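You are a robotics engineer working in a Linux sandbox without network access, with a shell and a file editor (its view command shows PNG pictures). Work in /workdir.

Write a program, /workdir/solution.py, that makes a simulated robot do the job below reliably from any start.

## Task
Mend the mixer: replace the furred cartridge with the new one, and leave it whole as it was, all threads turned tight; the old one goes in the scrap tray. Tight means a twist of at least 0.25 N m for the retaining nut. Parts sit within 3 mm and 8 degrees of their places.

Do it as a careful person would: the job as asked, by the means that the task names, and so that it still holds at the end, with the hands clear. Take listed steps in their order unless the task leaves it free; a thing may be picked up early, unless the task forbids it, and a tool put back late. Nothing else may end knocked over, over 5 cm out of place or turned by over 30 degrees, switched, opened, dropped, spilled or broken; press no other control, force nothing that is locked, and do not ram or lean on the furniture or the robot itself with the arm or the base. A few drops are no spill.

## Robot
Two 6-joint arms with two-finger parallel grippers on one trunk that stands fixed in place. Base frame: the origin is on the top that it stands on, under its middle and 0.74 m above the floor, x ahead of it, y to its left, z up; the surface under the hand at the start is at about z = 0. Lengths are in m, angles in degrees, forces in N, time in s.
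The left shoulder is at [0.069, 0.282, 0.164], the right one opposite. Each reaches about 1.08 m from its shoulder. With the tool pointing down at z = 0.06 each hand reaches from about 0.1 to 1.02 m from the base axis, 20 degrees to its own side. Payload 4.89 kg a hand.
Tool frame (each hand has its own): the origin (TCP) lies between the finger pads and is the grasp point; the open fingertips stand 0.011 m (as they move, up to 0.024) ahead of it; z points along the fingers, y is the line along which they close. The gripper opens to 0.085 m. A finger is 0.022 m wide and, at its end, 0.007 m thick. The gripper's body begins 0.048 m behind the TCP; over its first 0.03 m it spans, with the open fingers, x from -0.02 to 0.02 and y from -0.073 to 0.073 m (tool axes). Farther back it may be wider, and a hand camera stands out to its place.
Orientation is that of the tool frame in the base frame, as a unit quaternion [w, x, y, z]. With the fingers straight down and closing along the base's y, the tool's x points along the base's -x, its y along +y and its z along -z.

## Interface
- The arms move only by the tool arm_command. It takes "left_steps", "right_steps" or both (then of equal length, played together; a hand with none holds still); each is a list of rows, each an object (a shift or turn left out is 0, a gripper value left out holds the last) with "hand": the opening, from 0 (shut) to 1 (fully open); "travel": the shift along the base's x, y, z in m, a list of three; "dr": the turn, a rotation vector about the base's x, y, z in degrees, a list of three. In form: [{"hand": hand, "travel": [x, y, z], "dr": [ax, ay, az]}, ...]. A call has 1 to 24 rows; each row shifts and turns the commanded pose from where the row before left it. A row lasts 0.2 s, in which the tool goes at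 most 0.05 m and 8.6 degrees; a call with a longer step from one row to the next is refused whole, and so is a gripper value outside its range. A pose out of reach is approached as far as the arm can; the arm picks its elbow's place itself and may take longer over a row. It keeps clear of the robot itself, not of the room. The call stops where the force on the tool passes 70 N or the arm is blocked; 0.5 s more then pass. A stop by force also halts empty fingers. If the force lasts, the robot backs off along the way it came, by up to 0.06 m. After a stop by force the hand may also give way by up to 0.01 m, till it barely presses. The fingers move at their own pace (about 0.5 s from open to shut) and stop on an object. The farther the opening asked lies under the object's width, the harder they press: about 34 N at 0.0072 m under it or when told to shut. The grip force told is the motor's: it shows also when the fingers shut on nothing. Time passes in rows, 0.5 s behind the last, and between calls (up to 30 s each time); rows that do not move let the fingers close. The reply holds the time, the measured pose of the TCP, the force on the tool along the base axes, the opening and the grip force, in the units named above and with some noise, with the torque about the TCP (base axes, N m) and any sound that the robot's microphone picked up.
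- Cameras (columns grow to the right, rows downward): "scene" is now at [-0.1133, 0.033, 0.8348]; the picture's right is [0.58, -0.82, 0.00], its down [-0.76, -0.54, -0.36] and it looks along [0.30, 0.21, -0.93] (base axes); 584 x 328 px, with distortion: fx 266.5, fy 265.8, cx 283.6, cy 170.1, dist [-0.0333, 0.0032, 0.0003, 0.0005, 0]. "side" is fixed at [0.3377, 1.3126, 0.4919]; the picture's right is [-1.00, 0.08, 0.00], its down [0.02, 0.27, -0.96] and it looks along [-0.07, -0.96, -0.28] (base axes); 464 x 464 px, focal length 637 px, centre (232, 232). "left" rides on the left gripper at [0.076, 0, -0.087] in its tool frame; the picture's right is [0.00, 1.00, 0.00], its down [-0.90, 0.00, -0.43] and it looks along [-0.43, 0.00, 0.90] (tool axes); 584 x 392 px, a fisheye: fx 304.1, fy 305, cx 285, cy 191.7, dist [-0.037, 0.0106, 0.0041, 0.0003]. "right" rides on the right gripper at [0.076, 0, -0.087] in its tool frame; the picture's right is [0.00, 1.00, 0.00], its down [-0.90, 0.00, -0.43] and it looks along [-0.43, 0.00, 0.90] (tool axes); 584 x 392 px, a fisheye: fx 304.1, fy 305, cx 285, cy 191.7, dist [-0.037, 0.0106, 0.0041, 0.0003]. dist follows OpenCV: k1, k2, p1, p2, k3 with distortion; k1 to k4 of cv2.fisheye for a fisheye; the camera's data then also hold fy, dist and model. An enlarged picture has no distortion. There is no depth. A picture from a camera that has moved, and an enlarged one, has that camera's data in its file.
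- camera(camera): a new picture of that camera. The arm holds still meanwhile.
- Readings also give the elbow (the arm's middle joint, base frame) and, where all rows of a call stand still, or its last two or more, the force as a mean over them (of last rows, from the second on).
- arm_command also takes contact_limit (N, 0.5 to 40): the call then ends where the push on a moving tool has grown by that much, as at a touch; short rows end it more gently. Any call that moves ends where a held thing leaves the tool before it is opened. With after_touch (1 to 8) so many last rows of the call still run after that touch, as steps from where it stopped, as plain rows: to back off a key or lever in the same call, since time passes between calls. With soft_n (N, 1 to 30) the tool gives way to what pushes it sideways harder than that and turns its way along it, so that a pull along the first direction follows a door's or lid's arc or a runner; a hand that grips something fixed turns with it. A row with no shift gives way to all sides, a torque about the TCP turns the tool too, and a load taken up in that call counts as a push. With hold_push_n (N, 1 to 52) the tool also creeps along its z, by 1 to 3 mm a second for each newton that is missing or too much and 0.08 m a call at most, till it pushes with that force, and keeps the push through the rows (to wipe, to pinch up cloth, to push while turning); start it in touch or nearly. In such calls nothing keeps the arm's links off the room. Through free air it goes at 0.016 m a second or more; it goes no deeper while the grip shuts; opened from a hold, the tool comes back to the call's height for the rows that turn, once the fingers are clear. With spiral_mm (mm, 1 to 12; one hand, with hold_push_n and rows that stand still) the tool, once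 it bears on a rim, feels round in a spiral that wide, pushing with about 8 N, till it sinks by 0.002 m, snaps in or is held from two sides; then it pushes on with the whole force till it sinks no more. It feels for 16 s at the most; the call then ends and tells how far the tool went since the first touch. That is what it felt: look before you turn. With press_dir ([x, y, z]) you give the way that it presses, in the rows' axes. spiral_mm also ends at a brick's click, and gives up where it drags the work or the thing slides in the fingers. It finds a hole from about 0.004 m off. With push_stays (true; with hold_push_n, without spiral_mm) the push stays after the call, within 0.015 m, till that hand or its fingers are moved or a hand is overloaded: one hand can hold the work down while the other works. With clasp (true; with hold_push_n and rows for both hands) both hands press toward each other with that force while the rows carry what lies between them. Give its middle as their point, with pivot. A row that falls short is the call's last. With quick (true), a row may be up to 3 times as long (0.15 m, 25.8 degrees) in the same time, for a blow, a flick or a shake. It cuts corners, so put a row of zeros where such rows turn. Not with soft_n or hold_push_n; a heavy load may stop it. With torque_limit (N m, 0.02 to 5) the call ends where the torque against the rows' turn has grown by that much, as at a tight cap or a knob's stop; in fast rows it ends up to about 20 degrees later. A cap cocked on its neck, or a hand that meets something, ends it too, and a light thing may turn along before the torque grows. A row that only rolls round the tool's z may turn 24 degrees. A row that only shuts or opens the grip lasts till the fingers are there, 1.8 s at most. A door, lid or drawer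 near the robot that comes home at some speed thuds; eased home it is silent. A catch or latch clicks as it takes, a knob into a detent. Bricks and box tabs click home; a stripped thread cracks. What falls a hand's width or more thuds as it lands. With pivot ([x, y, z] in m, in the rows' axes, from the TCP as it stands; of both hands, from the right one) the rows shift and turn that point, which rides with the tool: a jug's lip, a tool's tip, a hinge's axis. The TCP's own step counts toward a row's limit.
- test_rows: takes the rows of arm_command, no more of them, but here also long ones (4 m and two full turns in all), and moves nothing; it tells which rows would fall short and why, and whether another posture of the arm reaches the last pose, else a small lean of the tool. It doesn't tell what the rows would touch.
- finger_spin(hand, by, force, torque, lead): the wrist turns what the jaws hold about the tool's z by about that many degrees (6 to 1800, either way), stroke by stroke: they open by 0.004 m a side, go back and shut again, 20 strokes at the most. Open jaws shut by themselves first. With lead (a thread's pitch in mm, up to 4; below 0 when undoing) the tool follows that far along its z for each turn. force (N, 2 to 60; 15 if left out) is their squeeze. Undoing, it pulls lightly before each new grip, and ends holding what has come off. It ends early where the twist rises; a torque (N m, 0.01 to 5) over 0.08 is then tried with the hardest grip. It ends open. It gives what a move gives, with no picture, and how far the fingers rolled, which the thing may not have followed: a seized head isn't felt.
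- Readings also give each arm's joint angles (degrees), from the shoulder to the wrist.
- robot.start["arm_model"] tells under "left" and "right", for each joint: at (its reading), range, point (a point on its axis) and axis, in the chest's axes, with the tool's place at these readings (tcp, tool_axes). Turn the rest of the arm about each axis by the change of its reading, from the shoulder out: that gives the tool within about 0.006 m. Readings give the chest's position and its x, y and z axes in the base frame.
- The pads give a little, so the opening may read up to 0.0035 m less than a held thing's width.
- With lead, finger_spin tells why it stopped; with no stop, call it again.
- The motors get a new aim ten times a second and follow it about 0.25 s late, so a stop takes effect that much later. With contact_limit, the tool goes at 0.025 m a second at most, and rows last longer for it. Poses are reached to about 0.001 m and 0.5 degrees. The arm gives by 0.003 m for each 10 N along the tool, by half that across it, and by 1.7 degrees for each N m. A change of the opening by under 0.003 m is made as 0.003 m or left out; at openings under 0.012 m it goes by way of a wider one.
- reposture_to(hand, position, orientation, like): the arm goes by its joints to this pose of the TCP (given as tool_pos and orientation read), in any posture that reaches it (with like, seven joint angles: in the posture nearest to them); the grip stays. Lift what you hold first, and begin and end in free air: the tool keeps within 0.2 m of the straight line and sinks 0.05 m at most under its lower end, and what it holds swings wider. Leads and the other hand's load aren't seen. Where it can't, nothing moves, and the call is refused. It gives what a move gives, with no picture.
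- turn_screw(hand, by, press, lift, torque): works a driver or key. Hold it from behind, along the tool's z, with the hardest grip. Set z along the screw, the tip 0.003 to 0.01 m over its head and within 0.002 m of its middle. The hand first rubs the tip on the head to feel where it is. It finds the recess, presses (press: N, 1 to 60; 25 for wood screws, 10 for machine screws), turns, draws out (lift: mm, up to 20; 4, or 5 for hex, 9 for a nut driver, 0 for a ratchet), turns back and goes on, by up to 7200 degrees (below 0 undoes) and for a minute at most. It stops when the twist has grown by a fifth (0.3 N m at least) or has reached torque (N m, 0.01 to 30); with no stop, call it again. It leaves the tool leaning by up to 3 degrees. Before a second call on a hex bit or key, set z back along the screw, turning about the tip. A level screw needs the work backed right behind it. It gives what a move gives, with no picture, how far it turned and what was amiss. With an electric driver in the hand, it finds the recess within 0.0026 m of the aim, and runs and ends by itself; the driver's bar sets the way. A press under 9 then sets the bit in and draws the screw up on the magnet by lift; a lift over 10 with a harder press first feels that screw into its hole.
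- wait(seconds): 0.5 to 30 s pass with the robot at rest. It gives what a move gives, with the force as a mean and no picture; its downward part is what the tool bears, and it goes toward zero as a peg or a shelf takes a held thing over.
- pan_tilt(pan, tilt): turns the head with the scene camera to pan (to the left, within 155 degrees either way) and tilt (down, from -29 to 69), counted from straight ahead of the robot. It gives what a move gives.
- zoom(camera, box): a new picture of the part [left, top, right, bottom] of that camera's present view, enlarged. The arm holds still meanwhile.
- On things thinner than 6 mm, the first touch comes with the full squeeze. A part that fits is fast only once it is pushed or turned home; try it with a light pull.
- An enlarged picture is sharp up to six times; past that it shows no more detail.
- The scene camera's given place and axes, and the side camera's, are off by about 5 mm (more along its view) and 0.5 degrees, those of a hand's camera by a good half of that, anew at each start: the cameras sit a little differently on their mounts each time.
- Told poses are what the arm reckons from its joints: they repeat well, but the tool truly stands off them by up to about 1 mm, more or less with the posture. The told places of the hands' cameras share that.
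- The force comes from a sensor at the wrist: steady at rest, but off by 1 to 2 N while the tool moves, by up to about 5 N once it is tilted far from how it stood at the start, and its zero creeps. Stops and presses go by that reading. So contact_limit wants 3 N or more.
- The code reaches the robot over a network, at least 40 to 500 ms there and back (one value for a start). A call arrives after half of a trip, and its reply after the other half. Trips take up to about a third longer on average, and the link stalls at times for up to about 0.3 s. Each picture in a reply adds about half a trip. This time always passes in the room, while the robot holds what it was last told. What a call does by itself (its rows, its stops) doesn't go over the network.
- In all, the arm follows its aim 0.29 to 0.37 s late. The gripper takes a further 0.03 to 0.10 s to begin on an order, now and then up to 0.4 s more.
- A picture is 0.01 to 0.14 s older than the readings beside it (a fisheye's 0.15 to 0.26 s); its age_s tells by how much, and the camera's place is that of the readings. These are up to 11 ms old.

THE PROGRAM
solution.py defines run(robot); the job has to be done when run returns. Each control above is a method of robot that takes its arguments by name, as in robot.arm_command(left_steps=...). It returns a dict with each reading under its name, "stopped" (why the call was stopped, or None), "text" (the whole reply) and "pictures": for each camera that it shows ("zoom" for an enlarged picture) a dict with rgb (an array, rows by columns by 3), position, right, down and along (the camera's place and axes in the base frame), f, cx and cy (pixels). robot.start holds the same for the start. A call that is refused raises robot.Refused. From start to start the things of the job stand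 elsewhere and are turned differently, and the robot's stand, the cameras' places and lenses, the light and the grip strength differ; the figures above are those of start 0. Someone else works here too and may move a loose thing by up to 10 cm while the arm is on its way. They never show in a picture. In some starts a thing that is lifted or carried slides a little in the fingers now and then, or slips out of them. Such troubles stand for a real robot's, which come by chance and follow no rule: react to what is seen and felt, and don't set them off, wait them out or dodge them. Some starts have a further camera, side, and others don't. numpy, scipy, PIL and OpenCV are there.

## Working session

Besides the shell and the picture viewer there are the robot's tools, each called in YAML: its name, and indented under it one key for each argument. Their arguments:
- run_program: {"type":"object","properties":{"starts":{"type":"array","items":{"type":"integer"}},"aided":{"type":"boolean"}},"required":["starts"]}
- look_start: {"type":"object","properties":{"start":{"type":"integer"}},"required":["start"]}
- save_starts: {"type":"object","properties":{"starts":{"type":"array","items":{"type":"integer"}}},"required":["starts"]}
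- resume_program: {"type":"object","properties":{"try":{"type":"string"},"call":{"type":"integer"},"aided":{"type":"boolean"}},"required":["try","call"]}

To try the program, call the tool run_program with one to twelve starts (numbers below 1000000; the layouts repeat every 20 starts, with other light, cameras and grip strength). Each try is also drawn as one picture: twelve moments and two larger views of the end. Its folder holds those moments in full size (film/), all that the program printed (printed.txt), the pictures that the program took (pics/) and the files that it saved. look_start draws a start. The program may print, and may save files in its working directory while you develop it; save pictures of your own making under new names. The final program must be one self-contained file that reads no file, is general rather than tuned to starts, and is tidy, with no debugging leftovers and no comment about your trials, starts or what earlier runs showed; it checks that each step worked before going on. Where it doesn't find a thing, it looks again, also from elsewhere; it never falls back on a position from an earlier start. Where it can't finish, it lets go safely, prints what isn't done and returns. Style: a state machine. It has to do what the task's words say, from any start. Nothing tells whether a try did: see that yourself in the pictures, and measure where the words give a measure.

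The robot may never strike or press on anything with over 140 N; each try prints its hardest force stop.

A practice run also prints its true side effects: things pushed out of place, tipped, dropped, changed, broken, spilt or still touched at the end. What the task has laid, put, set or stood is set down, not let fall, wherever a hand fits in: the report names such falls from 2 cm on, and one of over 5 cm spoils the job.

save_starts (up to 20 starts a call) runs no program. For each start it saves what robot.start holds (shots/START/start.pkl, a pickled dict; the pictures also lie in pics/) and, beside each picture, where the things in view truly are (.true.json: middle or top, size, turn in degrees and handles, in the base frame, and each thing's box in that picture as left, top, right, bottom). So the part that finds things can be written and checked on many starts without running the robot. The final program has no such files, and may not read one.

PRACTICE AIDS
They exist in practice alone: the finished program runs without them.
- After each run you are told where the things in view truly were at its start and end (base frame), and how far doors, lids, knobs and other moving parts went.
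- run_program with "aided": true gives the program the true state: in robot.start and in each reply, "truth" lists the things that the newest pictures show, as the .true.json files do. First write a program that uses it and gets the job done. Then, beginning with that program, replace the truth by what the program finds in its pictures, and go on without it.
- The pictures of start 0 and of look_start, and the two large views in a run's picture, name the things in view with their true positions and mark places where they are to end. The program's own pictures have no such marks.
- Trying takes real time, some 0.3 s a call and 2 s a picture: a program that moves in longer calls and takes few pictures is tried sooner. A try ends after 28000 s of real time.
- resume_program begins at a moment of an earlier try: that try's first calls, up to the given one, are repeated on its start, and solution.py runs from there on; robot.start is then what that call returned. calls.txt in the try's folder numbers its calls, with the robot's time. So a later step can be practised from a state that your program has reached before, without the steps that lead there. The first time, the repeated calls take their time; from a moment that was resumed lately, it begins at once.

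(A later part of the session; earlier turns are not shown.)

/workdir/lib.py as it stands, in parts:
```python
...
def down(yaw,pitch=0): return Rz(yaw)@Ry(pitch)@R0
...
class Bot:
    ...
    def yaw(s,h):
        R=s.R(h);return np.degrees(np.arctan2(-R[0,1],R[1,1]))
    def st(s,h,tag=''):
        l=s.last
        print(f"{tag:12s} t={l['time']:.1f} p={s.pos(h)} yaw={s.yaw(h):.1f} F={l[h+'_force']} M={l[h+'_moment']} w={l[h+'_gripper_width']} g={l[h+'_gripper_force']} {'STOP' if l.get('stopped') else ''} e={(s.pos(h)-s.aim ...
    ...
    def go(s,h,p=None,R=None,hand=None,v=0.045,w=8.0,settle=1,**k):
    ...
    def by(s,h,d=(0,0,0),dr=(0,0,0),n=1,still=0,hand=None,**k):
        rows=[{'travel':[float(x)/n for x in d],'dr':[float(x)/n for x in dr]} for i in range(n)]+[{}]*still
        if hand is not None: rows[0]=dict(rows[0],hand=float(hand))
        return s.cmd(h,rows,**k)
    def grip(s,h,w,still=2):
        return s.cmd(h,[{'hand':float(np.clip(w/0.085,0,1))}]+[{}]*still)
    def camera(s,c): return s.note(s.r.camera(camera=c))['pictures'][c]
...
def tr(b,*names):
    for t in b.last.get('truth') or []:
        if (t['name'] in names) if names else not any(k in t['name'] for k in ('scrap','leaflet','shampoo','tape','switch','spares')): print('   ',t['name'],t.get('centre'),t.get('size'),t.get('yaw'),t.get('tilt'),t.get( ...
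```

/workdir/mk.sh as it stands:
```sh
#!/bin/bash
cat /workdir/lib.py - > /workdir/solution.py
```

```bash
cd /workdir; d=$(ls -d runs/* | tail -1); head -12 $d/printed.txt | cut -c1-200; tail -1 $d/calls.txt
```

```text
in           t=249.0 p=[ 0.2448 -0.015   0.1795] yaw=-32.6 F=[0.0, 0.0, -0.5] M=[-0.01, 0.0, 0.03] w=0.024 g=37.5  e=[ 0.3 -0.2  0.4] tilt=[0.03 0.11]
in           t=250.5 p=[ 0.2448 -0.0149  0.1761] yaw=-32.6 F=[0.4, -0.3, -0.7] M=[0.02, -0.02, 0.01] w=0.024 g=37.6  e=[ 0.3 -0.1 -0. ] tilt=[0.17 0.19]
in           t=252.0 p=[ 0.2448 -0.0152  0.1739] yaw=-32.6 F=[-0.1, 0.1, -0.9] M=[-0.03, -0.04, 0.02] w=0.024 g=37.9  e=[ 0.3 -0.4  0.8] tilt=[0.17 0.19]
in           t=253.5 p=[ 0.2449 -0.0149  0.1705] yaw=-32.6 F=[0.2, -0.8, -0.4] M=[-0.02, 0.01, 0.0] w=0.024 g=37.5  e=[ 0.4 -0.1  0.4] tilt=[0.03 0.11]
in           t=255.0 p=[ 0.2446 -0.0151  0.1673] yaw=-32.6 F=[0.2, -0.2, -0.5] M=[0.0, 0.03, 0.02] w=0.024 g=38.0  e=[ 0.1 -0.3  0.2] tilt=[0.17 0.19]
in           t=256.5 p=[ 0.2448 -0.0151  0.1652] yaw=-32.6 F=[0.1, -0.4, -0.8] M=[0.03, -0.01, 0.01] w=0.024 g=37.9  e=[ 0.3 -0.3  1.1] tilt=[0.17 0.19]
in           t=258.0 p=[ 0.245  -0.0149  0.1618] yaw=-32.7 F=[-0.2, -3.6, 0.5] M=[-0.04, -0.02, 0.01] w=0.024 g=37.8  e=[ 0.5 -0.1  0.7] tilt=[ 0.11 -0.03]
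in           t=259.6 p=[ 0.2448 -0.015   0.1585] yaw=-32.6 F=[0.0, -0.3, -0.5] M=[0.03, -0.02, 0.0] w=0.024 g=38.2  e=[ 0.3 -0.2  0.4] tilt=[0.17 0.19]
in           t=261.0 p=[ 0.2448 -0.0151  0.1562] yaw=-32.6 F=[-0.1, -1.3, 2.0] M=[0.07, 0.0, 0.0] w=0.024 g=37.9  e=[ 0.3 -0.3  1.1] tilt=[0.17 0.19]
in           t=262.5 p=[ 0.2448 -0.015   0.1562] yaw=-32.6 F=[-1.4, -5.9, 8.9] M=[0.03, -0.01, 0.0] w=0.024 g=38.1  e=[ 0.3 -0.2  4.1] tilt=[0.14 0.08]
    new cartridge [0.243, -0.014, 0.133] [0.035, 0.037, 0.068] -122.0 0 [0.099, 0.167]
    new cartridge [0.243, -0.014, 0.133] [0.035, 0.037, 0.068] -122.0 0 [0.099, 0.167]
225 305.5 s zoom
```

```bash
cd /workdir; 
./mk.sh <<'EOF'
def run(robot):
    b=Bot(robot);h='right'
    A=np.array([0.2438,-0.0148]);psi=-32.5
    b.by(h,dr=[0,0,80],n=4,still=2);b.st(h,'rev')
    done=False
    for s in range(6):
        b.by(h,[0,0,-0.0012]);
        for i in range(3):
            r=b.by(h,dr=[0,0,-96],n=6,still=2,torque_limit=0.2);b.st(h,'turn')
            if r['stopped']:done=True;break
        b.camera(h);tr(b,'retaining nut','guest room mixer')
        if done:break
        b.grip(h,0.058,still=0);b.by(h,dr=[0,0,288],n=12,still=1);b.grip(h,0,still=1);b.st(h,'grip')
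    for i in range(12):
        b.by(h,dr=[0,0,-1.5],still=3);b.st(h,'tight')
        if abs(b.last[h+'_moment'][2])>0.55:break
    b.camera(h);tr(b,'retaining nut','guest room mixer')
    b.grip(h,0.066)
    b.go(h,[*A,0.22]);b.by(h,dr=[0,0,-(b.yaw(h)+90)%360*0-((b.yaw(h)+100)%360-100)],n=12)
    P=[0.4402,0.1003]
    b.go(h,[*P,0.22],down(0));b.go(h,[*P,0.028],down(0));b.st(h,'at');b.grip(h,0)
    b.go(h,[*P,0.22],down(0));b.go(h,[*A,0.22],down(psi));b.go(h,[0.2445,-0.0147,0.18],down(psi));b.st(h,'over')
    for i in range(4):
        r=b.by(h,[0,0,-0.01],n=5,still=2,contact_limit=5);b.st(h,'in')
        if r['stopped']:break
    for i in range(8):
        b.by(h,[0,0,-0.0015],still=2);b.st(h,'push')
        if abs(b.last[h+'_force'][2])>25:break
    b.camera(h);tr(b,'dome cover','guest room mixer')
EOF
```

```text
(no output)
```

resume_program:
  try: "runs/014_start6"
  call: 225
  aided: true

```text
start 6: the program ran to its end; ended at 403 s after 62 calls; force stops 0; side effects: mx dome is still touched; picture: runs/015_start6/film.png
truly, at the start (base frame, m): guest room mixer middle [0.224, -0.001, 0.064], turned -122.0 degrees; new cartridge middle [0.256, 0.309, 0.038], turned -72.0 degrees; dome cover middle [0.244, -0.014, 0.131], turned -122.0 degrees; tap lever middle [0.216, 0.004, 0.167], turned -122.0 degrees; scrap top [0.363, -0.214, 0.004], turned -113.0 degrees; plant bay light switch middle [0.46, -0.505, 0.344], turned to 18.0 degrees (shut 0.0, open 18.0); mixer leaflet middle [0.492, 0.42, 0.133], turned -93.0 degrees; scrap tray middle [0.363, -0.214, 0.015], turned -113.0 degrees
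truly, at the end (base frame, m): guest room mixer middle [0.223, -0.002, 0.064], turned -125.0 degrees; new cartridge middle [0.242, -0.014, 0.133], turned -124.0 degrees; thrust ring middle [0.243, -0.015, 0.133], turned -125.0 degrees; retaining nut middle [0.243, -0.016, 0.13], turned -40.0 degrees; dome cover middle [0.243, -0.015, 0.145], turned -122.0 degrees; tap lever middle [0.407, 0.001, 0.016], turned -91.0 degrees; scrap tray middle [0.363, -0.214, 0.015], turned -113.0 degrees; spares tray middle [0.257, 0.309, 0.006], turned -72.0 degrees; shampoo miniature middle [0.0, -0.31, 0.009], turned -91.0 degrees; tape carton middle [0.26, -0.41, 0.021], turned -79.0 degrees
truly, parts that move: plant bay light switch turns from 0 (shut) to 18 (open) degrees: 18 at the start, 18 to 18 on the way, 18 at the end
  e=[-0.4 -1.2 -0.2] tilt=[-0.15 -0.07]
tight        t=372.1 p=[ 0.2431 -0.0155  0.1425] yaw=-40.7 F=[-3.2, -2.4, 0.2] M=[0.4, -0.28, 0.59] w=0.0468 g=34.7  e=[-0.4 -0.3  0. ] tilt=[-0.25 -0.03]
    guest room mixer [0.223, -0.002, 0.064] [0.15, 0.188, 0.127] -125.0 0 [0.0, 0.127]
    retaining nut [0.243, -0.015, 0.13] [0.047, 0.047, 0.022] -40.0 0 [0.119, 0.141]
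at           t=382.6 p=[0.4396 0.1001 0.0284] yaw=0.1 F=[0.1, -0.4, 0.4] M=[0.08, 0.01, 0.01] w=0.066 g=0.0  e=[-0.6 -0.2  0.4] tilt=[-0.    0.11]
over         t=389.1 p=[ 0.2441 -0.015   0.1805] yaw=-32.4 F=[-0.2, -0.2, -0.3] M=[0.04, -0.04, 0.03] w=0.052 g=37.6  e=[-0.4 -0.3  0.5] tilt=[-0.14 -0.08]
in           t=391.2 p=[ 0.244  -0.0151  0.1705] yaw=-32.4 F=[-0.1, 0.2, 0.1] M=[-0.03, -0.02, 0.0] w=0.052 g=38.2  e=[-0.5 -0.4  0.5] tilt=[-0.14 -0.08]
   >> stopped in row 3 (right hand): the force on the tool changed by as much as was asked; the commanded pose now l
in           t=392.5 p=[ 0.2437 -0.0153  0.1688] yaw=-32.4 F=[-0.3, -0.1, 0.9] M=[0.0, 0.01, 0.01] w=0.052 g=38.0 STOP e=[-0.8 -0.6 -0. ] tilt=[-0.14 -0.08]
push         t=393.8 p=[ 0.2438 -0.0152  0.1687] yaw=-32.4 F=[-2.9, -0.7, 3.3] M=[-0.06, 0.2, -0.01] w=0.052 g=37.5  e=[-0.7 -0.5  1.4] tilt=[-0.43 -0.23]
push         t=395.1 p=[ 0.2439 -0.0152  0.1686] yaw=-32.4 F=[-4.2, -1.5, 8.0] M=[-0.15, 0.27, 0.0] w=0.052 g=37.8  e=[-0.6 -0.5  2.8] tilt=[-0.68 -0.28]
push         t=396.3 p=[ 0.2436 -0.0153  0.1649] yaw=-32.4 F=[-3.9, -1.1, 1.1] M=[-0.01, 0.09, 0.0] w=0.052 g=37.7  e=[-0.9 -0.6  0.6] tilt=[-0.54 -0.2 ]
push         t=397.6 p=[ 0.2436 -0.0153  0.163 ] yaw=-32.4 F=[-3.7, -1.1, 0.7] M=[-0.02, 0.05, 0.0] w=0.052 g=37.4  e=[-0.9 -0.6  0.2] tilt=[-0.43 -0.23]
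push         t=398.9 p=[ 0.2436 -0.0154  0.1614] yaw=-32.4 F=[-4.1, -1.0, 1.4] M=[-0.06, 0.1, 0.0] w=0.052 g=37.0  e=[-0.9 -0.7  0.1] tilt=[-0.54 -0.2 ]
push         t=400.2 p=[ 0.2438 -0.0153  0.1603] yaw=-32.4 F=[-4.1, -1.5, 1.4] M=[0.02, 0.11, 0.0] w=0.052 g=37.4  e=[-0.7 -0.6  0.5] tilt=[-0.54 -0.2 ]
push         t=401.5 p=[ 0.2434 -0.0153  0.1588] yaw=-32.4 F=[-4.0, -1.5, 1.2] M=[0.03, 0.08, 0.02] w=0.052 g=38.3  e=[-1.1 -0.6  0.5] tilt=[-0.54 -0.2 ]
push         t=402.8 p=[ 0.2437 -0.0154  0.1569] yaw=-32.4 F=[-3.5, -0.4, 1.1] M=[-0.07, 0.1, 0.01] w=0.052 g=37.6  e=[-0.8 -0.7  0.1] tilt=[-0.43 -0.23]
    guest room mixer [0.223, -0.002, 0.064] [0.15, 0.188, 0.127] -125.0 0 [0.0, 0.127]
    dome cover [0.243, -0.015, 0.145] [0.052, 0.052, 0.032] -122.0 1 [0.128, 0.161]
```

```bash
cd /workdir; d=$(ls -d runs/* | tail -1); cat $d/printed.txt | cut -c1-125 | head -42; tail -1 $d/calls.txt
```

```text
rev          t=307.5 p=[ 0.2439 -0.015   0.1474] yaw=-160.9 F=[-0.4, 0.5, 0.7] M=[0.05, -0.04, -0.8] w=0.0468 g=35.9  e=[0.4 
turn         t=310.6 p=[ 0.2436 -0.0155  0.147 ] yaw=104.8 F=[-0.5, -4.0, 3.3] M=[-0.03, -0.01, 0.04] w=0.0468 g=36.1  e=[ 0.
turn         t=312.9 p=[ 0.2432 -0.0152  0.1467] yaw=7.8 F=[-0.3, -0.2, 0.1] M=[0.04, -0.03, 0.04] w=0.0468 g=36.5  e=[-0.3  
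turn         t=315.2 p=[ 0.2435 -0.0148  0.1463] yaw=-88.1 F=[0.0, 0.1, -0.1] M=[0.0, -0.07, -0.01] w=0.0468 g=36.6  e=[0.  0
    guest room mixer [0.224, -0.002, 0.064] [0.15, 0.188, 0.127] -123.0 0 [0.0, 0.127]
    retaining nut [0.244, -0.015, 0.133] [0.047, 0.047, 0.022] 45.0 0 [0.122, 0.144]
grip         t=321.6 p=[ 0.2436 -0.0153  0.146 ] yaw=-160.2 F=[-0.2, -0.2, 0.3] M=[0.04, -0.06, 0.04] w=0.0468 g=37.5  e=[ 0.
turn         t=324.8 p=[ 0.2435 -0.0154  0.1456] yaw=103.9 F=[-0.1, -0.5, 0.1] M=[0.08, 0.0, -0.01] w=0.0468 g=37.1  e=[ 0.  
turn         t=327.1 p=[ 0.2436 -0.0152  0.1454] yaw=7.8 F=[1.8, 3.4, -0.5] M=[-0.46, 0.03, 0.04] w=0.0468 g=37.5  e=[0.1 0. 
turn         t=329.4 p=[ 0.2437 -0.0152  0.1449] yaw=-88.2 F=[0.1, 1.1, -0.1] M=[-0.09, -0.7, 0.02] w=0.0468 g=37.1  e=[0.2 0
    guest room mixer [0.224, -0.002, 0.064] [0.15, 0.188, 0.127] -123.0 0 [0.0, 0.127]
    retaining nut [0.244, -0.015, 0.132] [0.047, 0.047, 0.022] 116.0 0 [0.121, 0.143]
grip         t=335.2 p=[ 0.2438 -0.0153  0.1454] yaw=-160.1 F=[-0.4, 0.7, 0.2] M=[-0.43, -0.15, 0.0] w=0.0473 g=37.4  e=[ 0.3
turn         t=338.4 p=[ 0.2437 -0.0156  0.1449] yaw=103.4 F=[-0.4, -4.8, 4.0] M=[0.09, 0.01, 0.06] w=0.0473 g=37.3  e=[ 0.2 
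turn         t=340.7 p=[ 0.2435 -0.0156  0.1444] yaw=7.9 F=[0.1, 0.4, 0.6] M=[-0.33, 0.05, -0.01] w=0.0473 g=37.3  e=[ 0.  -0
turn         t=343.0 p=[ 0.2437 -0.0154  0.144 ] yaw=-88.4 F=[-1.1, -1.1, 1.1] M=[0.06, -0.13, -0.02] w=0.0473 g=37.2  e=[ 0.
    guest room mixer [0.224, -0.002, 0.064] [0.15, 0.188, 0.127] -123.0 0 [0.0, 0.127]
    retaining nut [0.244, -0.015, 0.131] [0.047, 0.047, 0.022] -172.0 0 [0.12, 0.142]
grip         t=348.8 p=[ 0.2437 -0.0154  0.1439] yaw=-160.1 F=[0.3, 2.0, -0.1] M=[-0.08, -0.18, 0.06] w=0.0475 g=37.4  e=[ 0.
turn         t=352.0 p=[ 0.2436 -0.0156  0.1434] yaw=103.6 F=[-0.6, -4.1, 3.4] M=[0.04, -0.14, 0.02] w=0.0475 g=37.6  e=[ 0.1
turn         t=354.2 p=[ 0.2436 -0.0156  0.1431] yaw=7.8 F=[-0.9, -2.3, 1.7] M=[0.37, 0.06, -0.01] w=0.0475 g=37.6  e=[ 0.1 -
   >> stopped in row 4 (right hand): the torque grew by the amount asked; the commanded pose is now the measured one
turn         t=355.6 p=[ 0.2436 -0.0155  0.143 ] yaw=-25.2 F=[-0.8, -0.7, 2.2] M=[-0.24, 0.22, -0.11] w=0.0468 g=35.2 STOP e=
    guest room mixer [0.224, -0.002, 0.064] [0.15, 0.188, 0.127] -123.0 0 [0.0, 0.127]
    retaining nut [0.244, -0.015, 0.13] [0.047, 0.047, 0.022] -27.0 0 [0.119, 0.141]
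tight        t=357.2 p=[ 0.2436 -0.0155  0.1429] yaw=-26.6 F=[-2.1, -3.4, 3.3] M=[0.36, 0.05, -0.08] w=0.0468 g=35.6  e=[ 0.1
tight        t=358.7 p=[ 0.2436 -0.0156  0.1428] yaw=-28.1 F=[0.3, 0.9, 0.8] M=[-0.63, 0.21, -0.04] w=0.0468 g=35.4  e=[ 0.1 
tight        t=360.2 p=[ 0.2436 -0.0158  0.1427] yaw=-29.5 F=[0.0, 0.8, 0.4] M=[-0.62, 0.27, -0.05] w=0.0468 g=35.6  e=[ 0.1 
tight        t=361.7 p=[ 0.2435 -0.016   0.1426] yaw=-31.0 F=[-0.7, -1.1, 2.1] M=[-0.53, 0.29, 0.02] w=0.0468 g=35.0  e=[ 0. 
tight        t=363.2 p=[ 0.2435 -0.0159  0.1423] yaw=-32.3 F=[2.8, -0.1, -0.1] M=[-0.21, -0.05, 0.22] w=0.0468 g=35.3  e=[ 0.
tight        t=364.7 p=[ 0.2435 -0.0159  0.1422] yaw=-33.5 F=[-0.4, -5.2, -0.1] M=[0.69, -0.48, 0.23] w=0.0468 g=35.4  e=[ 0.
tight        t=366.2 p=[ 0.2435 -0.0161  0.1423] yaw=-35.2 F=[-3.4, -9.9, 5.3] M=[0.28, -0.02, 0.27] w=0.0468 g=34.7  e=[ 0. 
tight        t=367.7 p=[ 0.2434 -0.0163  0.1422] yaw=-36.3 F=[-3.7, -9.7, 6.2] M=[0.19, -0.02, 0.31] w=0.0468 g=35.4  e=[-0.1
tight        t=369.2 p=[ 0.2431 -0.0167  0.1422] yaw=-37.7 F=[1.4, -3.2, -0.3] M=[0.42, -0.43, 0.33] w=0.0468 g=35.2  e=[-0.4
tight        t=370.6 p=[ 0.2431 -0.0164  0.1423] yaw=-39.2 F=[-3.5, -2.5, -0.1] M=[0.48, -0.54, 0.53] w=0.0468 g=35.7  e=[-0.
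tight        t=372.1 p=[ 0.2431 -0.0155  0.1425] yaw=-40.7 F=[-3.2, -2.4, 0.2] M=[0.4, -0.28, 0.59] w=0.0468 g=34.7  e=[-0.4 
    guest room mixer [0.223, -0.002, 0.064] [0.15, 0.188, 0.127] -125.0 0 [0.0, 0.127]
    retaining nut [0.243, -0.015, 0.13] [0.047, 0.047, 0.022] -40.0 0 [0.119, 0.141]
at           t=382.6 p=[0.4396 0.1001 0.0284] yaw=0.1 F=[0.1, -0.4, 0.4] M=[0.08, 0.01, 0.01] w=0.066 g=0.0  e=[-0.6 -0.2  0.
over         t=389.1 p=[ 0.2441 -0.015   0.1805] yaw=-32.4 F=[-0.2, -0.2, -0.3] M=[0.04, -0.04, 0.03] w=0.052 g=37.6  e=[-0.4
in           t=391.2 p=[ 0.244  -0.0151  0.1705] yaw=-32.4 F=[-0.1, 0.2, 0.1] M=[-0.03, -0.02, 0.0] w=0.052 g=38.2  e=[-0.5 -
   >> stopped in row 3 (right hand): the force on the tool changed by as much as was asked; the commanded pose now l
287 402.9 s camera
```

```bash
cd /workdir; 
./mk.sh <<'EOF'
def run(robot):
    b=Bot(robot);h='right'
    A=np.array([0.2432,-0.0155]);psi=-34.5
    b.by(h,[-0.0006,-0.0002,0],still=2);b.st(h,'shift')
    b.by(h,[0,0,-0.01],n=5,still=2,contact_limit=5);b.st(h,'in')
    for i in range(9):
        b.by(h,[0,0,-0.0015],still=2);b.st(h,'push')
        if abs(b.last[h+'_force'][2])>25:break
    b.camera(h);tr(b,'dome cover','guest room mixer')
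    b.grip(h,0.068);b.go(h,[*A,0.23],down(0))
    P=[0.4402,0.0005]
    b.go(h,[*P,0.23],down(0));b.go(h,[*P,0.0256],down(-0.3));b.st(h,'at');b.grip(h,0)
    b.go(h,[*P,0.23],down(0));b.go(h,[*A,0.23],down(psi));b.go(h,[*A,0.198],down(psi));b.st(h,'over')
    for i in range(3):
        r=b.by(h,[0,0,-0.01],n=5,still=2,contact_limit=5);b.st(h,'in')
        if r['stopped']:break
    for i in range(9):
        b.by(h,[0,0,-0.0015],still=2);b.st(h,'push')
        if abs(b.last[h+'_force'][2])>28:break
    b.camera(h);tr(b,'tap lever','guest room mixer')
EOF
```

```text
(no output)
```

resume_program:
  try: "runs/015_start6"
  call: 287
  aided: true

```text
start 6: the program ran to its end; ended at 446 s after 31 calls; force stops 0; side effects: mx lever is still touched; picture: runs/016_start6/film.png
truly, at the start (base frame, m): guest room mixer middle [0.224, -0.001, 0.064], turned -122.0 degrees; new cartridge middle [0.256, 0.309, 0.038], turned -72.0 degrees; dome cover middle [0.244, -0.014, 0.131], turned -122.0 degrees; tap lever middle [0.216, 0.004, 0.167], turned -122.0 degrees; scrap top [0.363, -0.214, 0.004], turned -113.0 degrees; plant bay light switch middle [0.46, -0.505, 0.344], turned to 18.0 degrees (shut 0.0, open 18.0); mixer leaflet middle [0.492, 0.42, 0.133], turned -93.0 degrees; scrap tray middle [0.363, -0.214, 0.015], turned -113.0 degrees
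truly, at the end (base frame, m): guest room mixer middle [0.223, -0.002, 0.064], turned -125.0 degrees; dome cover middle [0.243, -0.015, 0.131], turned -122.0 degrees; tap lever middle [0.215, 0.004, 0.169], turned -124.0 degrees; scrap tray middle [0.363, -0.214, 0.015], turned -113.0 degrees; spares tray middle [0.257, 0.309, 0.006], turned -72.0 degrees; shampoo miniature middle [0.0, -0.31, 0.009], turned -91.0 degrees; tape carton middle [0.26, -0.41, 0.021], turned -79.0 degrees
truly, parts that move: plant bay light switch turns from 0 (shut) to 18 (open) degrees: 18 at the start, 18 to 18 on the way, 18 at the end
=37.1  e=[-0.2 -0.   9.1] tilt=[-0.03 -0.11]
push         t=417.9 p=[ 0.2428 -0.0156  0.1438] yaw=-32.3 F=[-8.3, -6.4, 26.3] M=[-0.1, 0.07, 0.01] w=0.052 g=37.0  e=[-0.1 -0.  10.5] tilt=[-0.03 -0.11]
    guest room mixer [0.223, -0.002, 0.064] [0.15, 0.188, 0.127] -125.0 0 [0.0, 0.127]
    dome cover [0.243, -0.015, 0.131] [0.052, 0.052, 0.032] -122.0 0 [0.115, 0.148]
at           t=426.0 p=[0.4413 0.001  0.0248] yaw=-0.1 F=[-0.3, 0.0, 0.5] M=[0.0, -0.05, 0.01] w=0.0679 g=0.0  e=[ 1.1  0.5 -0.8] tilt=[0.   0.23]
over         t=432.4 p=[ 0.244  -0.0154  0.1976] yaw=-34.6 F=[-0.6, -0.2, -1.0] M=[0.02, -0.12, 0.01] w=0.048 g=37.4  e=[ 0.8  0.1 -0.4] tilt=[ 0.11 -0.03]
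   >> stopped in row 7 (right hand): the force on the tool changed by as much as was asked; the commanded pose now l
in           t=434.4 p=[ 0.2441 -0.015   0.1894] yaw=-34.6 F=[-0.6, -0.6, 0.5] M=[0.0, 0.01, 0.02] w=0.048 g=37.3 STOP e=[ 0.9  0.5 -0. ] tilt=[ 0.11 -0.03]
push         t=435.7 p=[ 0.244  -0.0153  0.1879] yaw=-34.6 F=[-0.2, -0.4, -1.0] M=[-0.05, 0.01, 0.02] w=0.048 g=37.6  e=[ 0.8  0.2 -0. ] tilt=[ 0.22 -0.07]
push         t=436.9 p=[ 0.2439 -0.0154  0.1865] yaw=-34.6 F=[-0.5, -0.3, -1.2] M=[0.02, -0.08, 0.0] w=0.048 g=37.6  e=[0.7 0.1 0.1] tilt=[ 0.11 -0.03]
push         t=438.2 p=[ 0.2441 -0.0153  0.1852] yaw=-34.6 F=[-0.3, 0.1, -1.0] M=[-0.02, -0.06, -0.01] w=0.048 g=37.2  e=[0.9 0.2 0.3] tilt=[ 0.11 -0.03]
push         t=439.5 p=[ 0.2439 -0.0152  0.1839] yaw=-34.6 F=[-0.5, 0.4, -0.9] M=[-0.07, -0.09, 0.0] w=0.048 g=37.7  e=[0.7 0.3 0.5] tilt=[ 0.11 -0.03]
push         t=440.8 p=[ 0.2438 -0.0151  0.182 ] yaw=-34.6 F=[-0.2, 0.1, -1.1] M=[-0.02, -0.05, 0.0] w=0.048 g=37.7  e=[0.6 0.4 0.1] tilt=[ 0.11 -0.03]
push         t=442.1 p=[ 0.244  -0.0153  0.1808] yaw=-34.6 F=[-0.3, 0.1, -1.1] M=[-0.03, -0.07, 0.0] w=0.048 g=37.5  e=[0.8 0.2 0.4] tilt=[ 0.11 -0.03]
push         t=443.4 p=[ 0.244  -0.0157  0.1792] yaw=-34.6 F=[-1.0, -1.5, -1.3] M=[-0.06, -0.07, 0.01] w=0.048 g=37.7  e=[ 0.8 -0.2  0.3] tilt=[ 0.22 -0.07]
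push         t=444.7 p=[ 0.2438 -0.0155  0.1776] yaw=-34.6 F=[-1.1, -3.4, -1.1] M=[-0.11, -0.08, 0.01] w=0.048 g=37.6  e=[0.6 0.  0.2] tilt=[ 0.18 -0.18]
push         t=446.0 p=[ 0.2438 -0.0157  0.1774] yaw=-34.6 F=[-1.1, -1.4, 2.7] M=[0.0, -0.11, 0.02] w=0.048 g=37.4  e=[ 0.6 -0.2  1.5] tilt=[ 0.11 -0.03]
    guest room mixer [0.223, -0.002, 0.064] [0.15, 0.188, 0.127] -125.0 0 [0.0, 0.127]
    tap lever [0.215, 0.004, 0.169] [0.048, 0.116, 0.032] -124.0 0 [0.152, 0.185]
```

```bash
cd /workdir; d=$(ls -d runs/* | tail -1); cat $d/printed.txt | cut -c1-125 | head -12; tail -1 $d/calls.txt
./mk.sh <<'EOF'
def run(robot):
    b=Bot(robot);h='right'
    b.go('left',[0.35,0.55,0.42],down(0))
    A=np.array(b.truth['dome cover']['centre']);psi=b.truth['dome cover']['yaw']+90
    b.go(h,[A[0],A[1],0.3],down(psi))
    b.go(h,[A[0],A[1],0.176],down(psi),hand=0.8);b.st(h,'at')
    b.grip(h,0);b.st(h,'grip')
    for i in range(14):
        r=b.by(h,[0,0,0.001],still=1);b.st(h,'pull')
        if i>2 and b.last[h+'_force'][2]>-2.5:break
    b.go(h,[A[0],A[1],0.22]);b.go(h,[0.45,0,0.22],down(0));b.go(h,[0.45,0,0.026]);b.grip(h,0.07);b.go(h,[0.45,0,0.22])
    b.go(h,[A[0],A[1],0.22],down(psi));b.go(h,[A[0],A[1],0.122]);b.grip(h,0);b.st(h,'body')
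    for i in range(7):
        r=b.by(h,[0,0,0.002],still=1);b.st(h,'lift')
    b.camera(h);tr(b)
    b.by(h,[0,0,-0.014],n=3,still=2);b.st(h,'down')
    for i in range(6):
        r=b.by(h,[0.001,0,0],still=1);b.st(h,'slide')
    b.by(h,[-0.002,0,0],still=1);b.st(h,'back')
    for i in range(5):
        r=b.by(h,dr=[0,0,-1],still=1);b.st(h,'twist')
    b.camera(h);tr(b)
EOF
```

```text
shift        t=404.2 p=[ 0.2435 -0.0154  0.1567] yaw=-32.4 F=[-0.2, 0.2, -0.2] M=[-0.04, 0.01, 0.02] w=0.052 g=37.3  e=[ 0.6 
in           t=406.3 p=[ 0.2435 -0.0153  0.147 ] yaw=-32.4 F=[0.0, -0.3, -0.2] M=[0.02, 0.04, 0.0] w=0.052 g=37.2  e=[0.6 0.3
push         t=407.6 p=[ 0.2434 -0.0153  0.1452] yaw=-32.4 F=[-0.4, -0.1, 0.2] M=[0.02, -0.04, 0.01] w=0.052 g=37.3  e=[ 0.5 
push         t=408.9 p=[ 0.2434 -0.0153  0.1452] yaw=-32.4 F=[-0.9, 0.0, 2.6] M=[-0.04, -0.06, 0.01] w=0.052 g=37.7  e=[0.5 0
push         t=410.2 p=[ 0.2434 -0.0152  0.1451] yaw=-32.4 F=[-1.8, -1.5, 7.9] M=[-0.04, -0.04, 0.01] w=0.052 g=37.1  e=[0.5 
push         t=411.5 p=[ 0.2434 -0.0152  0.145 ] yaw=-32.4 F=[-2.4, -2.2, 10.3] M=[-0.03, -0.03, 0.01] w=0.052 g=37.2  e=[0.5
push         t=412.8 p=[ 0.2434 -0.0151  0.145 ] yaw=-32.4 F=[-2.7, -2.9, 12.6] M=[-0.04, 0.01, 0.01] w=0.052 g=37.4  e=[0.5 
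push         t=414.0 p=[ 0.2434 -0.0151  0.1449] yaw=-32.4 F=[-3.7, -4.2, 18.1] M=[-0.06, 0.02, -0.01] w=0.052 g=38.0  e=[0.5
push         t=415.3 p=[ 0.2434 -0.0151  0.1449] yaw=-32.4 F=[-4.1, -4.9, 20.7] M=[-0.08, 0.04, 0.0] w=0.052 g=37.6  e=[0.5 0
   >> heard: snap
push         t=416.6 p=[ 0.2427 -0.0156  0.1439] yaw=-32.4 F=[-5.6, -7.0, 23.6] M=[-0.08, 0.05, 0.01] w=0.052 g=37.1  e=[-0.2
push         t=417.9 p=[ 0.2428 -0.0156  0.1438] yaw=-32.3 F=[-8.3, -6.4, 26.3] M=[-0.1, 0.07, 0.01] w=0.052 g=37.0  e=[-0.1 
318 446.1 s camera
```

run_program:
  starts: [1,7,12]
  aided: true

```text
start 1: the program ran to its end; ended at 63 s after 42 calls; force stops 0; side effects: mx body is still touched; mx dome is still touched; picture: runs/017_start1/film.png
truly, at the start (base frame, m): guest room mixer middle [0.233, 0.008, 0.064], turned -94.0 degrees; new cartridge middle [0.205, 0.232, 0.038], turned -98.0 degrees; dome cover middle [0.257, 0.007, 0.131], turned -94.0 degrees; tap lever middle [0.223, 0.009, 0.167], turned -94.0 degrees; scrap top [0.25, -0.311, 0.004], turned -85.0 degrees; plant bay light switch middle [0.41, -0.555, 0.344], turned to 18.0 degrees (shut 0.0, open 18.0); mixer leaflet middle [0.497, 0.277, 0.133], turned -90.0 degrees; scrap tray middle [0.25, -0.311, 0.015], turned -85.0 degrees
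truly, at the end (base frame, m): guest room mixer middle [0.235, 0.009, 0.064], turned -94.0 degrees; new cartridge middle [0.205, 0.232, 0.038], turned -98.0 degrees; retaining nut middle [0.259, 0.007, 0.13], turned -94.0 degrees; dome cover middle [0.26, 0.007, 0.142], turned -98.0 degrees; tap lever middle [0.416, 0.0, 0.016], turned -90.0 degrees; furred cartridge middle [0.258, 0.007, 0.133], turned -94.0 degrees; scrap top [0.25, -0.311, 0.004], turned -85.0 degrees; spares tray middle [0.206, 0.232, 0.006], turned -98.0 degrees; scrap tray middle [0.25, -0.311, 0.015], turned -85.0 degrees; mixer leaflet middle [0.497, 0.278, 0.133], turned -90.0 degrees
truly, parts that move: plant bay light switch turns from 0 (shut) to 18 (open) degrees: 18 at the start, 18 to 18 on the way, 18 at the end
0.181]
   >> heard: pop
down         t=46.5 p=[0.2587 0.0081 0.1354] yaw=-4.1 F=[1.5, -3.7, 8.6] M=[-0.22, 0.03, -0.03] w=0.0515 g=50.6  e=[ 1.7  1.1 13.4] tilt=[-0.12 -0.11]
slide        t=47.9 p=[0.2588 0.0081 0.1353] yaw=-4.1 F=[-1.8, -3.7, 10.4] M=[-0.29, 0.07, -0.08] w=0.0515 g=51.0  e=[ 0.8  1.1 13.3] tilt=[-0.24 -0.34]
slide        t=49.2 p=[0.2592 0.0077 0.135 ] yaw=-4.2 F=[-3.8, -4.5, 10.5] M=[-0.34, 0.1, -0.1] w=0.0515 g=50.9  e=[ 0.2  0.7 13. ] tilt=[-0.35 -0.22]
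slide        t=50.5 p=[0.2593 0.0077 0.1349] yaw=-4.2 F=[-5.3, -6.6, 9.1] M=[-0.36, 0.12, -0.13] w=0.0515 g=50.6  e=[-0.7  0.7 12.9] tilt=[-0.47 -0.33]
slide        t=51.8 p=[0.2597 0.0077 0.135 ] yaw=-4.2 F=[-8.6, -7.5, 8.9] M=[-0.24, 0.12, -0.14] w=0.0515 g=50.8  e=[-1.3  0.7 13. ] tilt=[-0.47 -0.33]
slide        t=53.2 p=[0.2597 0.0076 0.135 ] yaw=-4.2 F=[-12.1, -6.8, 9.5] M=[-0.33, 0.07, -0.15] w=0.0515 g=50.3  e=[-2.3  0.6 13. ] tilt=[-0.47 -0.33]
slide        t=54.5 p=[0.2598 0.0075 0.1349] yaw=-4.2 F=[-15.5, -7.1, 9.9] M=[-0.26, 0.06, -0.15] w=0.0515 g=51.0  e=[-3.2  0.5 12.9] tilt=[-0.59 -0.32]
back         t=55.8 p=[0.2598 0.0075 0.1349] yaw=-4.1 F=[-8.7, -7.1, 8.8] M=[-0.28, 0.12, -0.08] w=0.0515 g=50.5  e=[-1.2  0.5 12.9] tilt=[-0.47 -0.33]
twist        t=57.1 p=[0.2599 0.0074 0.1348] yaw=-4.5 F=[-8.9, -8.5, 8.2] M=[-0.03, -0.01, 0.17] w=0.0515 g=50.3  e=[-1.1  0.4 12.8] tilt=[-0.47 -0.21]
twist        t=58.4 p=[0.2598 0.0073 0.1348] yaw=-5.2 F=[-8.5, -8.1, 9.3] M=[-0.03, -0.06, 0.4] w=0.0515 g=50.7  e=[-1.2  0.3 12.8] tilt=[-0.35 -0.21]
twist        t=59.7 p=[0.2598 0.0073 0.1349] yaw=-5.8 F=[-8.9, -8.2, 9.2] M=[-0.02, -0.06, 0.51] w=0.0515 g=51.0  e=[-1.2  0.3 12.9] tilt=[-0.58 -0.09]
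twist        t=61.0 p=[0.2598 0.0072 0.1351] yaw=-7.3 F=[-8.6, -7.7, 10.3] M=[-0.1, -0.06, 0.34] w=0.0515 g=50.6  e=[-1.2  0.2 13.1] tilt=[-0.12 -0.11]
twist        t=62.4 p=[0.2598 0.0071 0.1352] yaw=-8.1 F=[-8.9, -7.0, 9.5] M=[-0.17, -0.11, 0.44] w=0.0515 g=50.8  e=[-1.2  0.1 13.2] tilt=[-0.33  0.14]
    guest room mixer [0.235, 0.009, 0.064] [0.15, 0.188, 0.127] -94.0 0 [0.0, 0.127]
    new cartridge [0.205, 0.232, 0.038] [0.035, 0.037, 0.068] -98.0 0 [0.004, 0.072]
    retaining nut [0.259, 0.007, 0.13] [0.047, 0.047, 0.022] -94.0 0 [0.119, 0.141]
    dome cover [0.26, 0.007, 0.142] [0.052, 0.052, 0.032] -98.0 1 [0.125, 0.159]
    tap lever [0.416, 0.0, 0.016] [0.048, 0.116, 0.032] -90.0 0 [0.0, 0.032]
    furred cartridge [0.258, 0.007, 0.133] [0.035, 0.037, 0.068] -94.0 0 [0.099, 0.167]

start 7: the program ran to its end; ended at 58 s after 42 calls; force stops 0; side effects: mx body is still touched; mx dome is still touched; picture: runs/017_start7/film.png
truly, at the start (base frame, m): guest room mixer middle [0.223, 0.057, 0.064], turned -95.0 degrees; new cartridge middle [0.281, 0.402, 0.038], turned -75.0 degrees; dome cover middle [0.247, 0.055, 0.131], turned -95.0 degrees; tap lever middle [0.214, 0.058, 0.167], turned -95.0 degrees; scrap top [0.309, -0.146, 0.004], turned -56.0 degrees; plant bay light switch middle [0.46, -0.455, 0.344], turned to 18.0 degrees (shut 0.0, open 18.0); mixer leaflet middle [0.557, 0.447, 0.133], turned -94.0 degrees; scrap tray middle [0.309, -0.146, 0.015], turned -56.0 degrees; spares tray middle [0.282, 0.402, 0.006], turned -75.0 degrees
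truly, at the end (base frame, m): guest room mixer middle [0.227, 0.058, 0.064], turned -100.0 degrees; new cartridge middle [0.281, 0.402, 0.038], turned -75.0 degrees; retaining nut middle [0.251, 0.054, 0.13], turned -100.0 degrees; dome cover middle [0.251, 0.054, 0.132], turned -100.0 degrees; tap lever middle [0.416, 0.0, 0.016], turned -91.0 degrees; furred cartridge middle [0.25, 0.054, 0.133], turned -100.0 degrees; scrap top [0.309, -0.146, 0.004], turned -56.0 degrees; scrap tray middle [0.309, -0.146, 0.015], turned -56.0 degrees; spares tray middle [0.282, 0.402, 0.006], turned -75.0 degrees; mixer leaflet middle [0.557, 0.447, 0.133], turned -94.0 degrees; shampoo miniature middle [0.0, -0.26, 0.009], turned -91.0 degrees; tape carton middle [0.26, -0.36, 0.021], turned -79.0 degrees
truly, parts that move: plant bay light switch turns from 0 (shut) to 18 (open) degrees: 18 at the start, 18 to 18 on the way, 18 at the end
181]
down         t=43.6 p=[0.2472 0.0549 0.1222] yaw=-5.2 F=[0.6, 0.7, -22.3] M=[-0.18, -0.13, 0.0] w=0.0516 g=69.8  e=[ 0.2 -0.1  0.2] tilt=[-0.35 -0.1 ]
   >> heard: pop
slide        t=44.7 p=[0.2479 0.0549 0.122 ] yaw=-5.0 F=[-0.2, 0.3, -22.3] M=[-0.01, -0.1, 0.05] w=0.0516 g=70.8  e=[-0.1 -0.1  0. ] tilt=[-0.46 -0.09]
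slide        t=45.9 p=[0.2489 0.0547 0.1225] yaw=-5.0 F=[-0.5, 0.1, -22.7] M=[0.02, -0.12, 0.05] w=0.0516 g=70.0  e=[-0.1 -0.3  0.5] tilt=[-0.46 -0.09]
slide        t=47.1 p=[0.2498 0.0548 0.1225] yaw=-5.0 F=[-0.6, -0.6, -22.3] M=[0.07, -0.09, 0.08] w=0.0516 g=70.6  e=[-0.2 -0.2  0.5] tilt=[-0.46 -0.09]
slide        t=48.3 p=[0.2508 0.0549 0.1224] yaw=-5.0 F=[-0.9, 0.3, -22.6] M=[0.02, -0.18, 0.01] w=0.0516 g=70.3  e=[-0.2 -0.1  0.4] tilt=[-0.58 -0.09]
slide        t=49.5 p=[0.2517 0.0549 0.1224] yaw=-5.0 F=[-0.2, -0.4, -21.8] M=[0.06, -0.07, 0.08] w=0.0516 g=70.4  e=[-0.3 -0.1  0.4] tilt=[-0.58 -0.09]
slide        t=50.6 p=[0.2525 0.0547 0.1223] yaw=-5.0 F=[0.4, -1.1, -20.1] M=[0.05, 0.25, 0.07] w=0.0516 g=70.2  e=[-0.5 -0.3  0.3] tilt=[-0.81 -0.08]
back         t=51.8 p=[0.2516 0.055  0.1232] yaw=-5.0 F=[2.0, -1.5, -20.1] M=[-0.01, -0.02, 0.09] w=0.0516 g=70.3  e=[ 0.6 -0.   1.2] tilt=[-0.35 -0.1 ]
twist        t=53.0 p=[0.2513 0.0545 0.123 ] yaw=-5.6 F=[0.4, -1.5, -19.7] M=[-0.15, 0.21, 0.26] w=0.0516 g=70.3  e=[ 0.3 -0.5  1. ] tilt=[-0.58 -0.09]
twist        t=54.2 p=[0.2511 0.0554 0.1225] yaw=-6.8 F=[0.8, -1.6, -20.4] M=[0.03, 0.06, 0.15] w=0.0516 g=70.1  e=[0.1 0.4 0.5] tilt=[-0.58 -0.08]
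twist        t=55.4 p=[0.2508 0.055  0.1223] yaw=-7.5 F=[-0.6, -1.9, -19.5] M=[-0.05, 0.14, 0.26] w=0.0516 g=70.1  e=[-0.2 -0.   0.3] tilt=[-0.81 -0.06]
twist        t=56.5 p=[0.251  0.0547 0.1227] yaw=-8.8 F=[-0.6, -0.3, -21.6] M=[-0.06, 0.02, 0.14] w=0.0516 g=70.5  e=[ 0.  -0.3  0.7] tilt=[-0.57  0.04]
twist        t=57.7 p=[0.2507 0.055  0.1227] yaw=-9.6 F=[0.3, 0.1, -22.2] M=[-0.06, 0.05, 0.09] w=0.0516 g=70.2  e=[-0.3 -0.   0.7] tilt=[-0.35 -0.09]
    guest room mixer [0.227, 0.058, 0.064] [0.15, 0.188, 0.127] -100.0 0 [0.0, 0.128]
    new cartridge [0.281, 0.402, 0.038] [0.035, 0.037, 0.068] -75.0 0 [0.004, 0.072]
    retaining nut [0.251, 0.054, 0.13] [0.047, 0.047, 0.022] -100.0 0 [0.119, 0.141]
    dome cover [0.251, 0.054, 0.132] [0.052, 0.052, 0.032] -100.0 0 [0.116, 0.148]
    tap lever [0.416, 0.0, 0.016] [0.048, 0.116, 0.032] -91.0 0 [0.0, 0.032]
    furred cartridge [0.25, 0.054, 0.133] [0.035, 0.037, 0.068] -100.0 0 [0.099, 0.167]

start 12: the program ran to its end; ended at 62 s after 40 calls; force stops 0; side effects: mx body is still touched; mx dome is still touched; picture: runs/017_start12/film.png
truly, at the start (base frame, m): guest room mixer middle [0.241, 0.05, 0.064], turned -53.0 degrees; new cartridge middle [0.267, 0.355, 0.038], turned -122.0 degrees; dome cover middle [0.26, 0.064, 0.131], turned -53.0 degrees; tap lever middle [0.233, 0.044, 0.167], turned -53.0 degrees; scrap top [0.332, -0.163, 0.004], turned -86.0 degrees; plant bay light switch middle [0.46, -0.455, 0.344], turned to 18.0 degrees (shut 0.0, open 18.0); scrap tray middle [0.332, -0.163, 0.015], turned -86.0 degrees; mixer leaflet middle [0.483, 0.428, 0.133], turned -88.0 degrees; tape carton middle [0.26, -0.36, 0.021], turned -79.0 degrees
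truly, at the end (base frame, m): guest room mixer middle [0.244, 0.05, 0.064], turned -55.0 degrees; new cartridge middle [0.267, 0.355, 0.038], turned -122.0 degrees; retaining nut middle [0.264, 0.064, 0.13], turned -55.0 degrees; dome cover middle [0.264, 0.064, 0.131], turned -56.0 degrees; tap lever middle [0.416, 0.0, 0.016], turned -90.0 degrees; furred cartridge middle [0.263, 0.063, 0.133], turned -55.0 degrees; scrap top [0.332, -0.163, 0.004], turned -86.0 degrees; scrap tray middle [0.332, -0.163, 0.015], turned -86.0 degrees; spares tray middle [0.268, 0.354, 0.006], turned -122.0 degrees; mixer leaflet middle [0.483, 0.428, 0.133], turned -88.0 degrees; shampoo miniature middle [0.0, -0.26, 0.009], turned -91.0 degrees; tape carton middle [0.26, -0.36, 0.021], turned -79.0 degrees
truly, parts that move: plant bay light switch turns from 0 (shut) to 18 (open) degrees: 18 at the start, 18 to 18 on the way, 18 at the end
 [0.258, 0.062, 0.139] [0.035, 0.037, 0.068] -53.0 3 [0.104, 0.174]
down         t=45.0 p=[0.2626 0.0662 0.1227] yaw=36.9 F=[6.6, 2.8, -4.8] M=[0.62, 0.47, 0.22] w=0.0514 g=47.2  e=[2.6 2.2 0.7] tilt=[0.29 0.22]
slide        t=46.4 p=[0.2624 0.0659 0.1228] yaw=36.8 F=[3.5, 0.9, -4.9] M=[0.61, 0.34, 0.47] w=0.0514 g=48.2  e=[1.4 1.9 0.8] tilt=[0.36 0.36]
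slide        t=47.7 p=[0.2624 0.0657 0.1229] yaw=36.7 F=[1.1, 3.8, -1.0] M=[0.62, 0.44, -0.17] w=0.0514 g=48.4  e=[0.4 1.7 0.9] tilt=[0.25 0.33]
slide        t=49.1 p=[0.2626 0.0656 0.1229] yaw=36.7 F=[-2.3, 3.7, 1.1] M=[-0.01, -0.13, 0.06] w=0.0514 g=48.2  e=[-0.4  1.6  0.9] tilt=[0.15 0.29]
slide        t=50.4 p=[0.2627 0.0656 0.1229] yaw=36.7 F=[-5.9, 8.0, 0.1] M=[-0.03, 0.02, 0.0] w=0.0514 g=47.3  e=[-1.3  1.6  0.9] tilt=[0.07 0.14]
slide        t=51.7 p=[0.2627 0.0655 0.1229] yaw=36.7 F=[-10.3, 4.6, 3.9] M=[-0.46, -0.41, -0.13] w=0.0514 g=47.7  e=[-2.3  1.5  0.9] tilt=[0.07 0.14]
slide        t=53.0 p=[0.2628 0.0655 0.1229] yaw=36.7 F=[-12.5, 4.5, 2.6] M=[-0.27, -0.23, 0.09] w=0.0514 g=47.5  e=[-3.2  1.5  0.9] tilt=[-0.18  0.18]
back         t=54.4 p=[0.2631 0.0655 0.1229] yaw=36.7 F=[-6.8, 6.9, 1.6] M=[-0.35, -0.31, 0.04] w=0.0514 g=48.0  e=[-0.9  1.5  0.9] tilt=[-0.07  0.22]
twist        t=55.7 p=[0.2633 0.0654 0.1229] yaw=36.5 F=[-6.1, 3.8, 2.1] M=[-0.7, -0.55, -0.06] w=0.0514 g=47.9  e=[-0.7  1.4  0.9] tilt=[-0.07  0.22]
twist        t=57.2 p=[0.2634 0.0652 0.1229] yaw=36.1 F=[-1.8, 4.7, 1.1] M=[-0.3, -0.19, 0.79] w=0.0514 g=47.5  e=[-0.6  1.2  0.9] tilt=[-0.07  0.22]
twist        t=58.5 p=[0.2637 0.0645 0.1227] yaw=35.4 F=[-1.4, 4.6, 2.0] M=[-0.61, -0.31, 0.85] w=0.0514 g=48.0  e=[-0.3  0.5  0.7] tilt=[-0.07  0.22]
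twist        t=59.8 p=[0.2637 0.0643 0.1227] yaw=34.9 F=[-1.5, 0.7, 4.4] M=[-0.78, -0.31, 0.73] w=0.0514 g=47.1  e=[-0.3  0.3  0.7] tilt=[-0.03  0.11]
twist        t=61.2 p=[0.2636 0.0641 0.1227] yaw=34.0 F=[-1.6, 0.2, 4.2] M=[-0.78, -0.31, 0.84] w=0.0514 g=47.7  e=[-0.4  0.1  0.7] tilt=[0. 0.]
    guest room mixer [0.244, 0.05, 0.064] [0.15, 0.188, 0.127] -55.0 0 [0.0, 0.127]
    new cartridge [0.267, 0.355, 0.038] [0.035, 0.037, 0.068] -122.0 0 [0.004, 0.072]
    retaining nut [0.264, 0.064, 0.13] [0.047, 0.047, 0.022] -55.0 0 [0.119, 0.141]
    dome cover [0.264, 0.064, 0.131] [0.052, 0.052, 0.032] -56.0 0 [0.115, 0.148]
    tap lever [0.416, 0.0, 0.016] [0.048, 0.116, 0.032] -90.0 0 [0.0, 0.032]
    furred cartridge [0.263, 0.063, 0.133] [0.035, 0.037, 0.068] -55.0 0 [0.099, 0.167]
```

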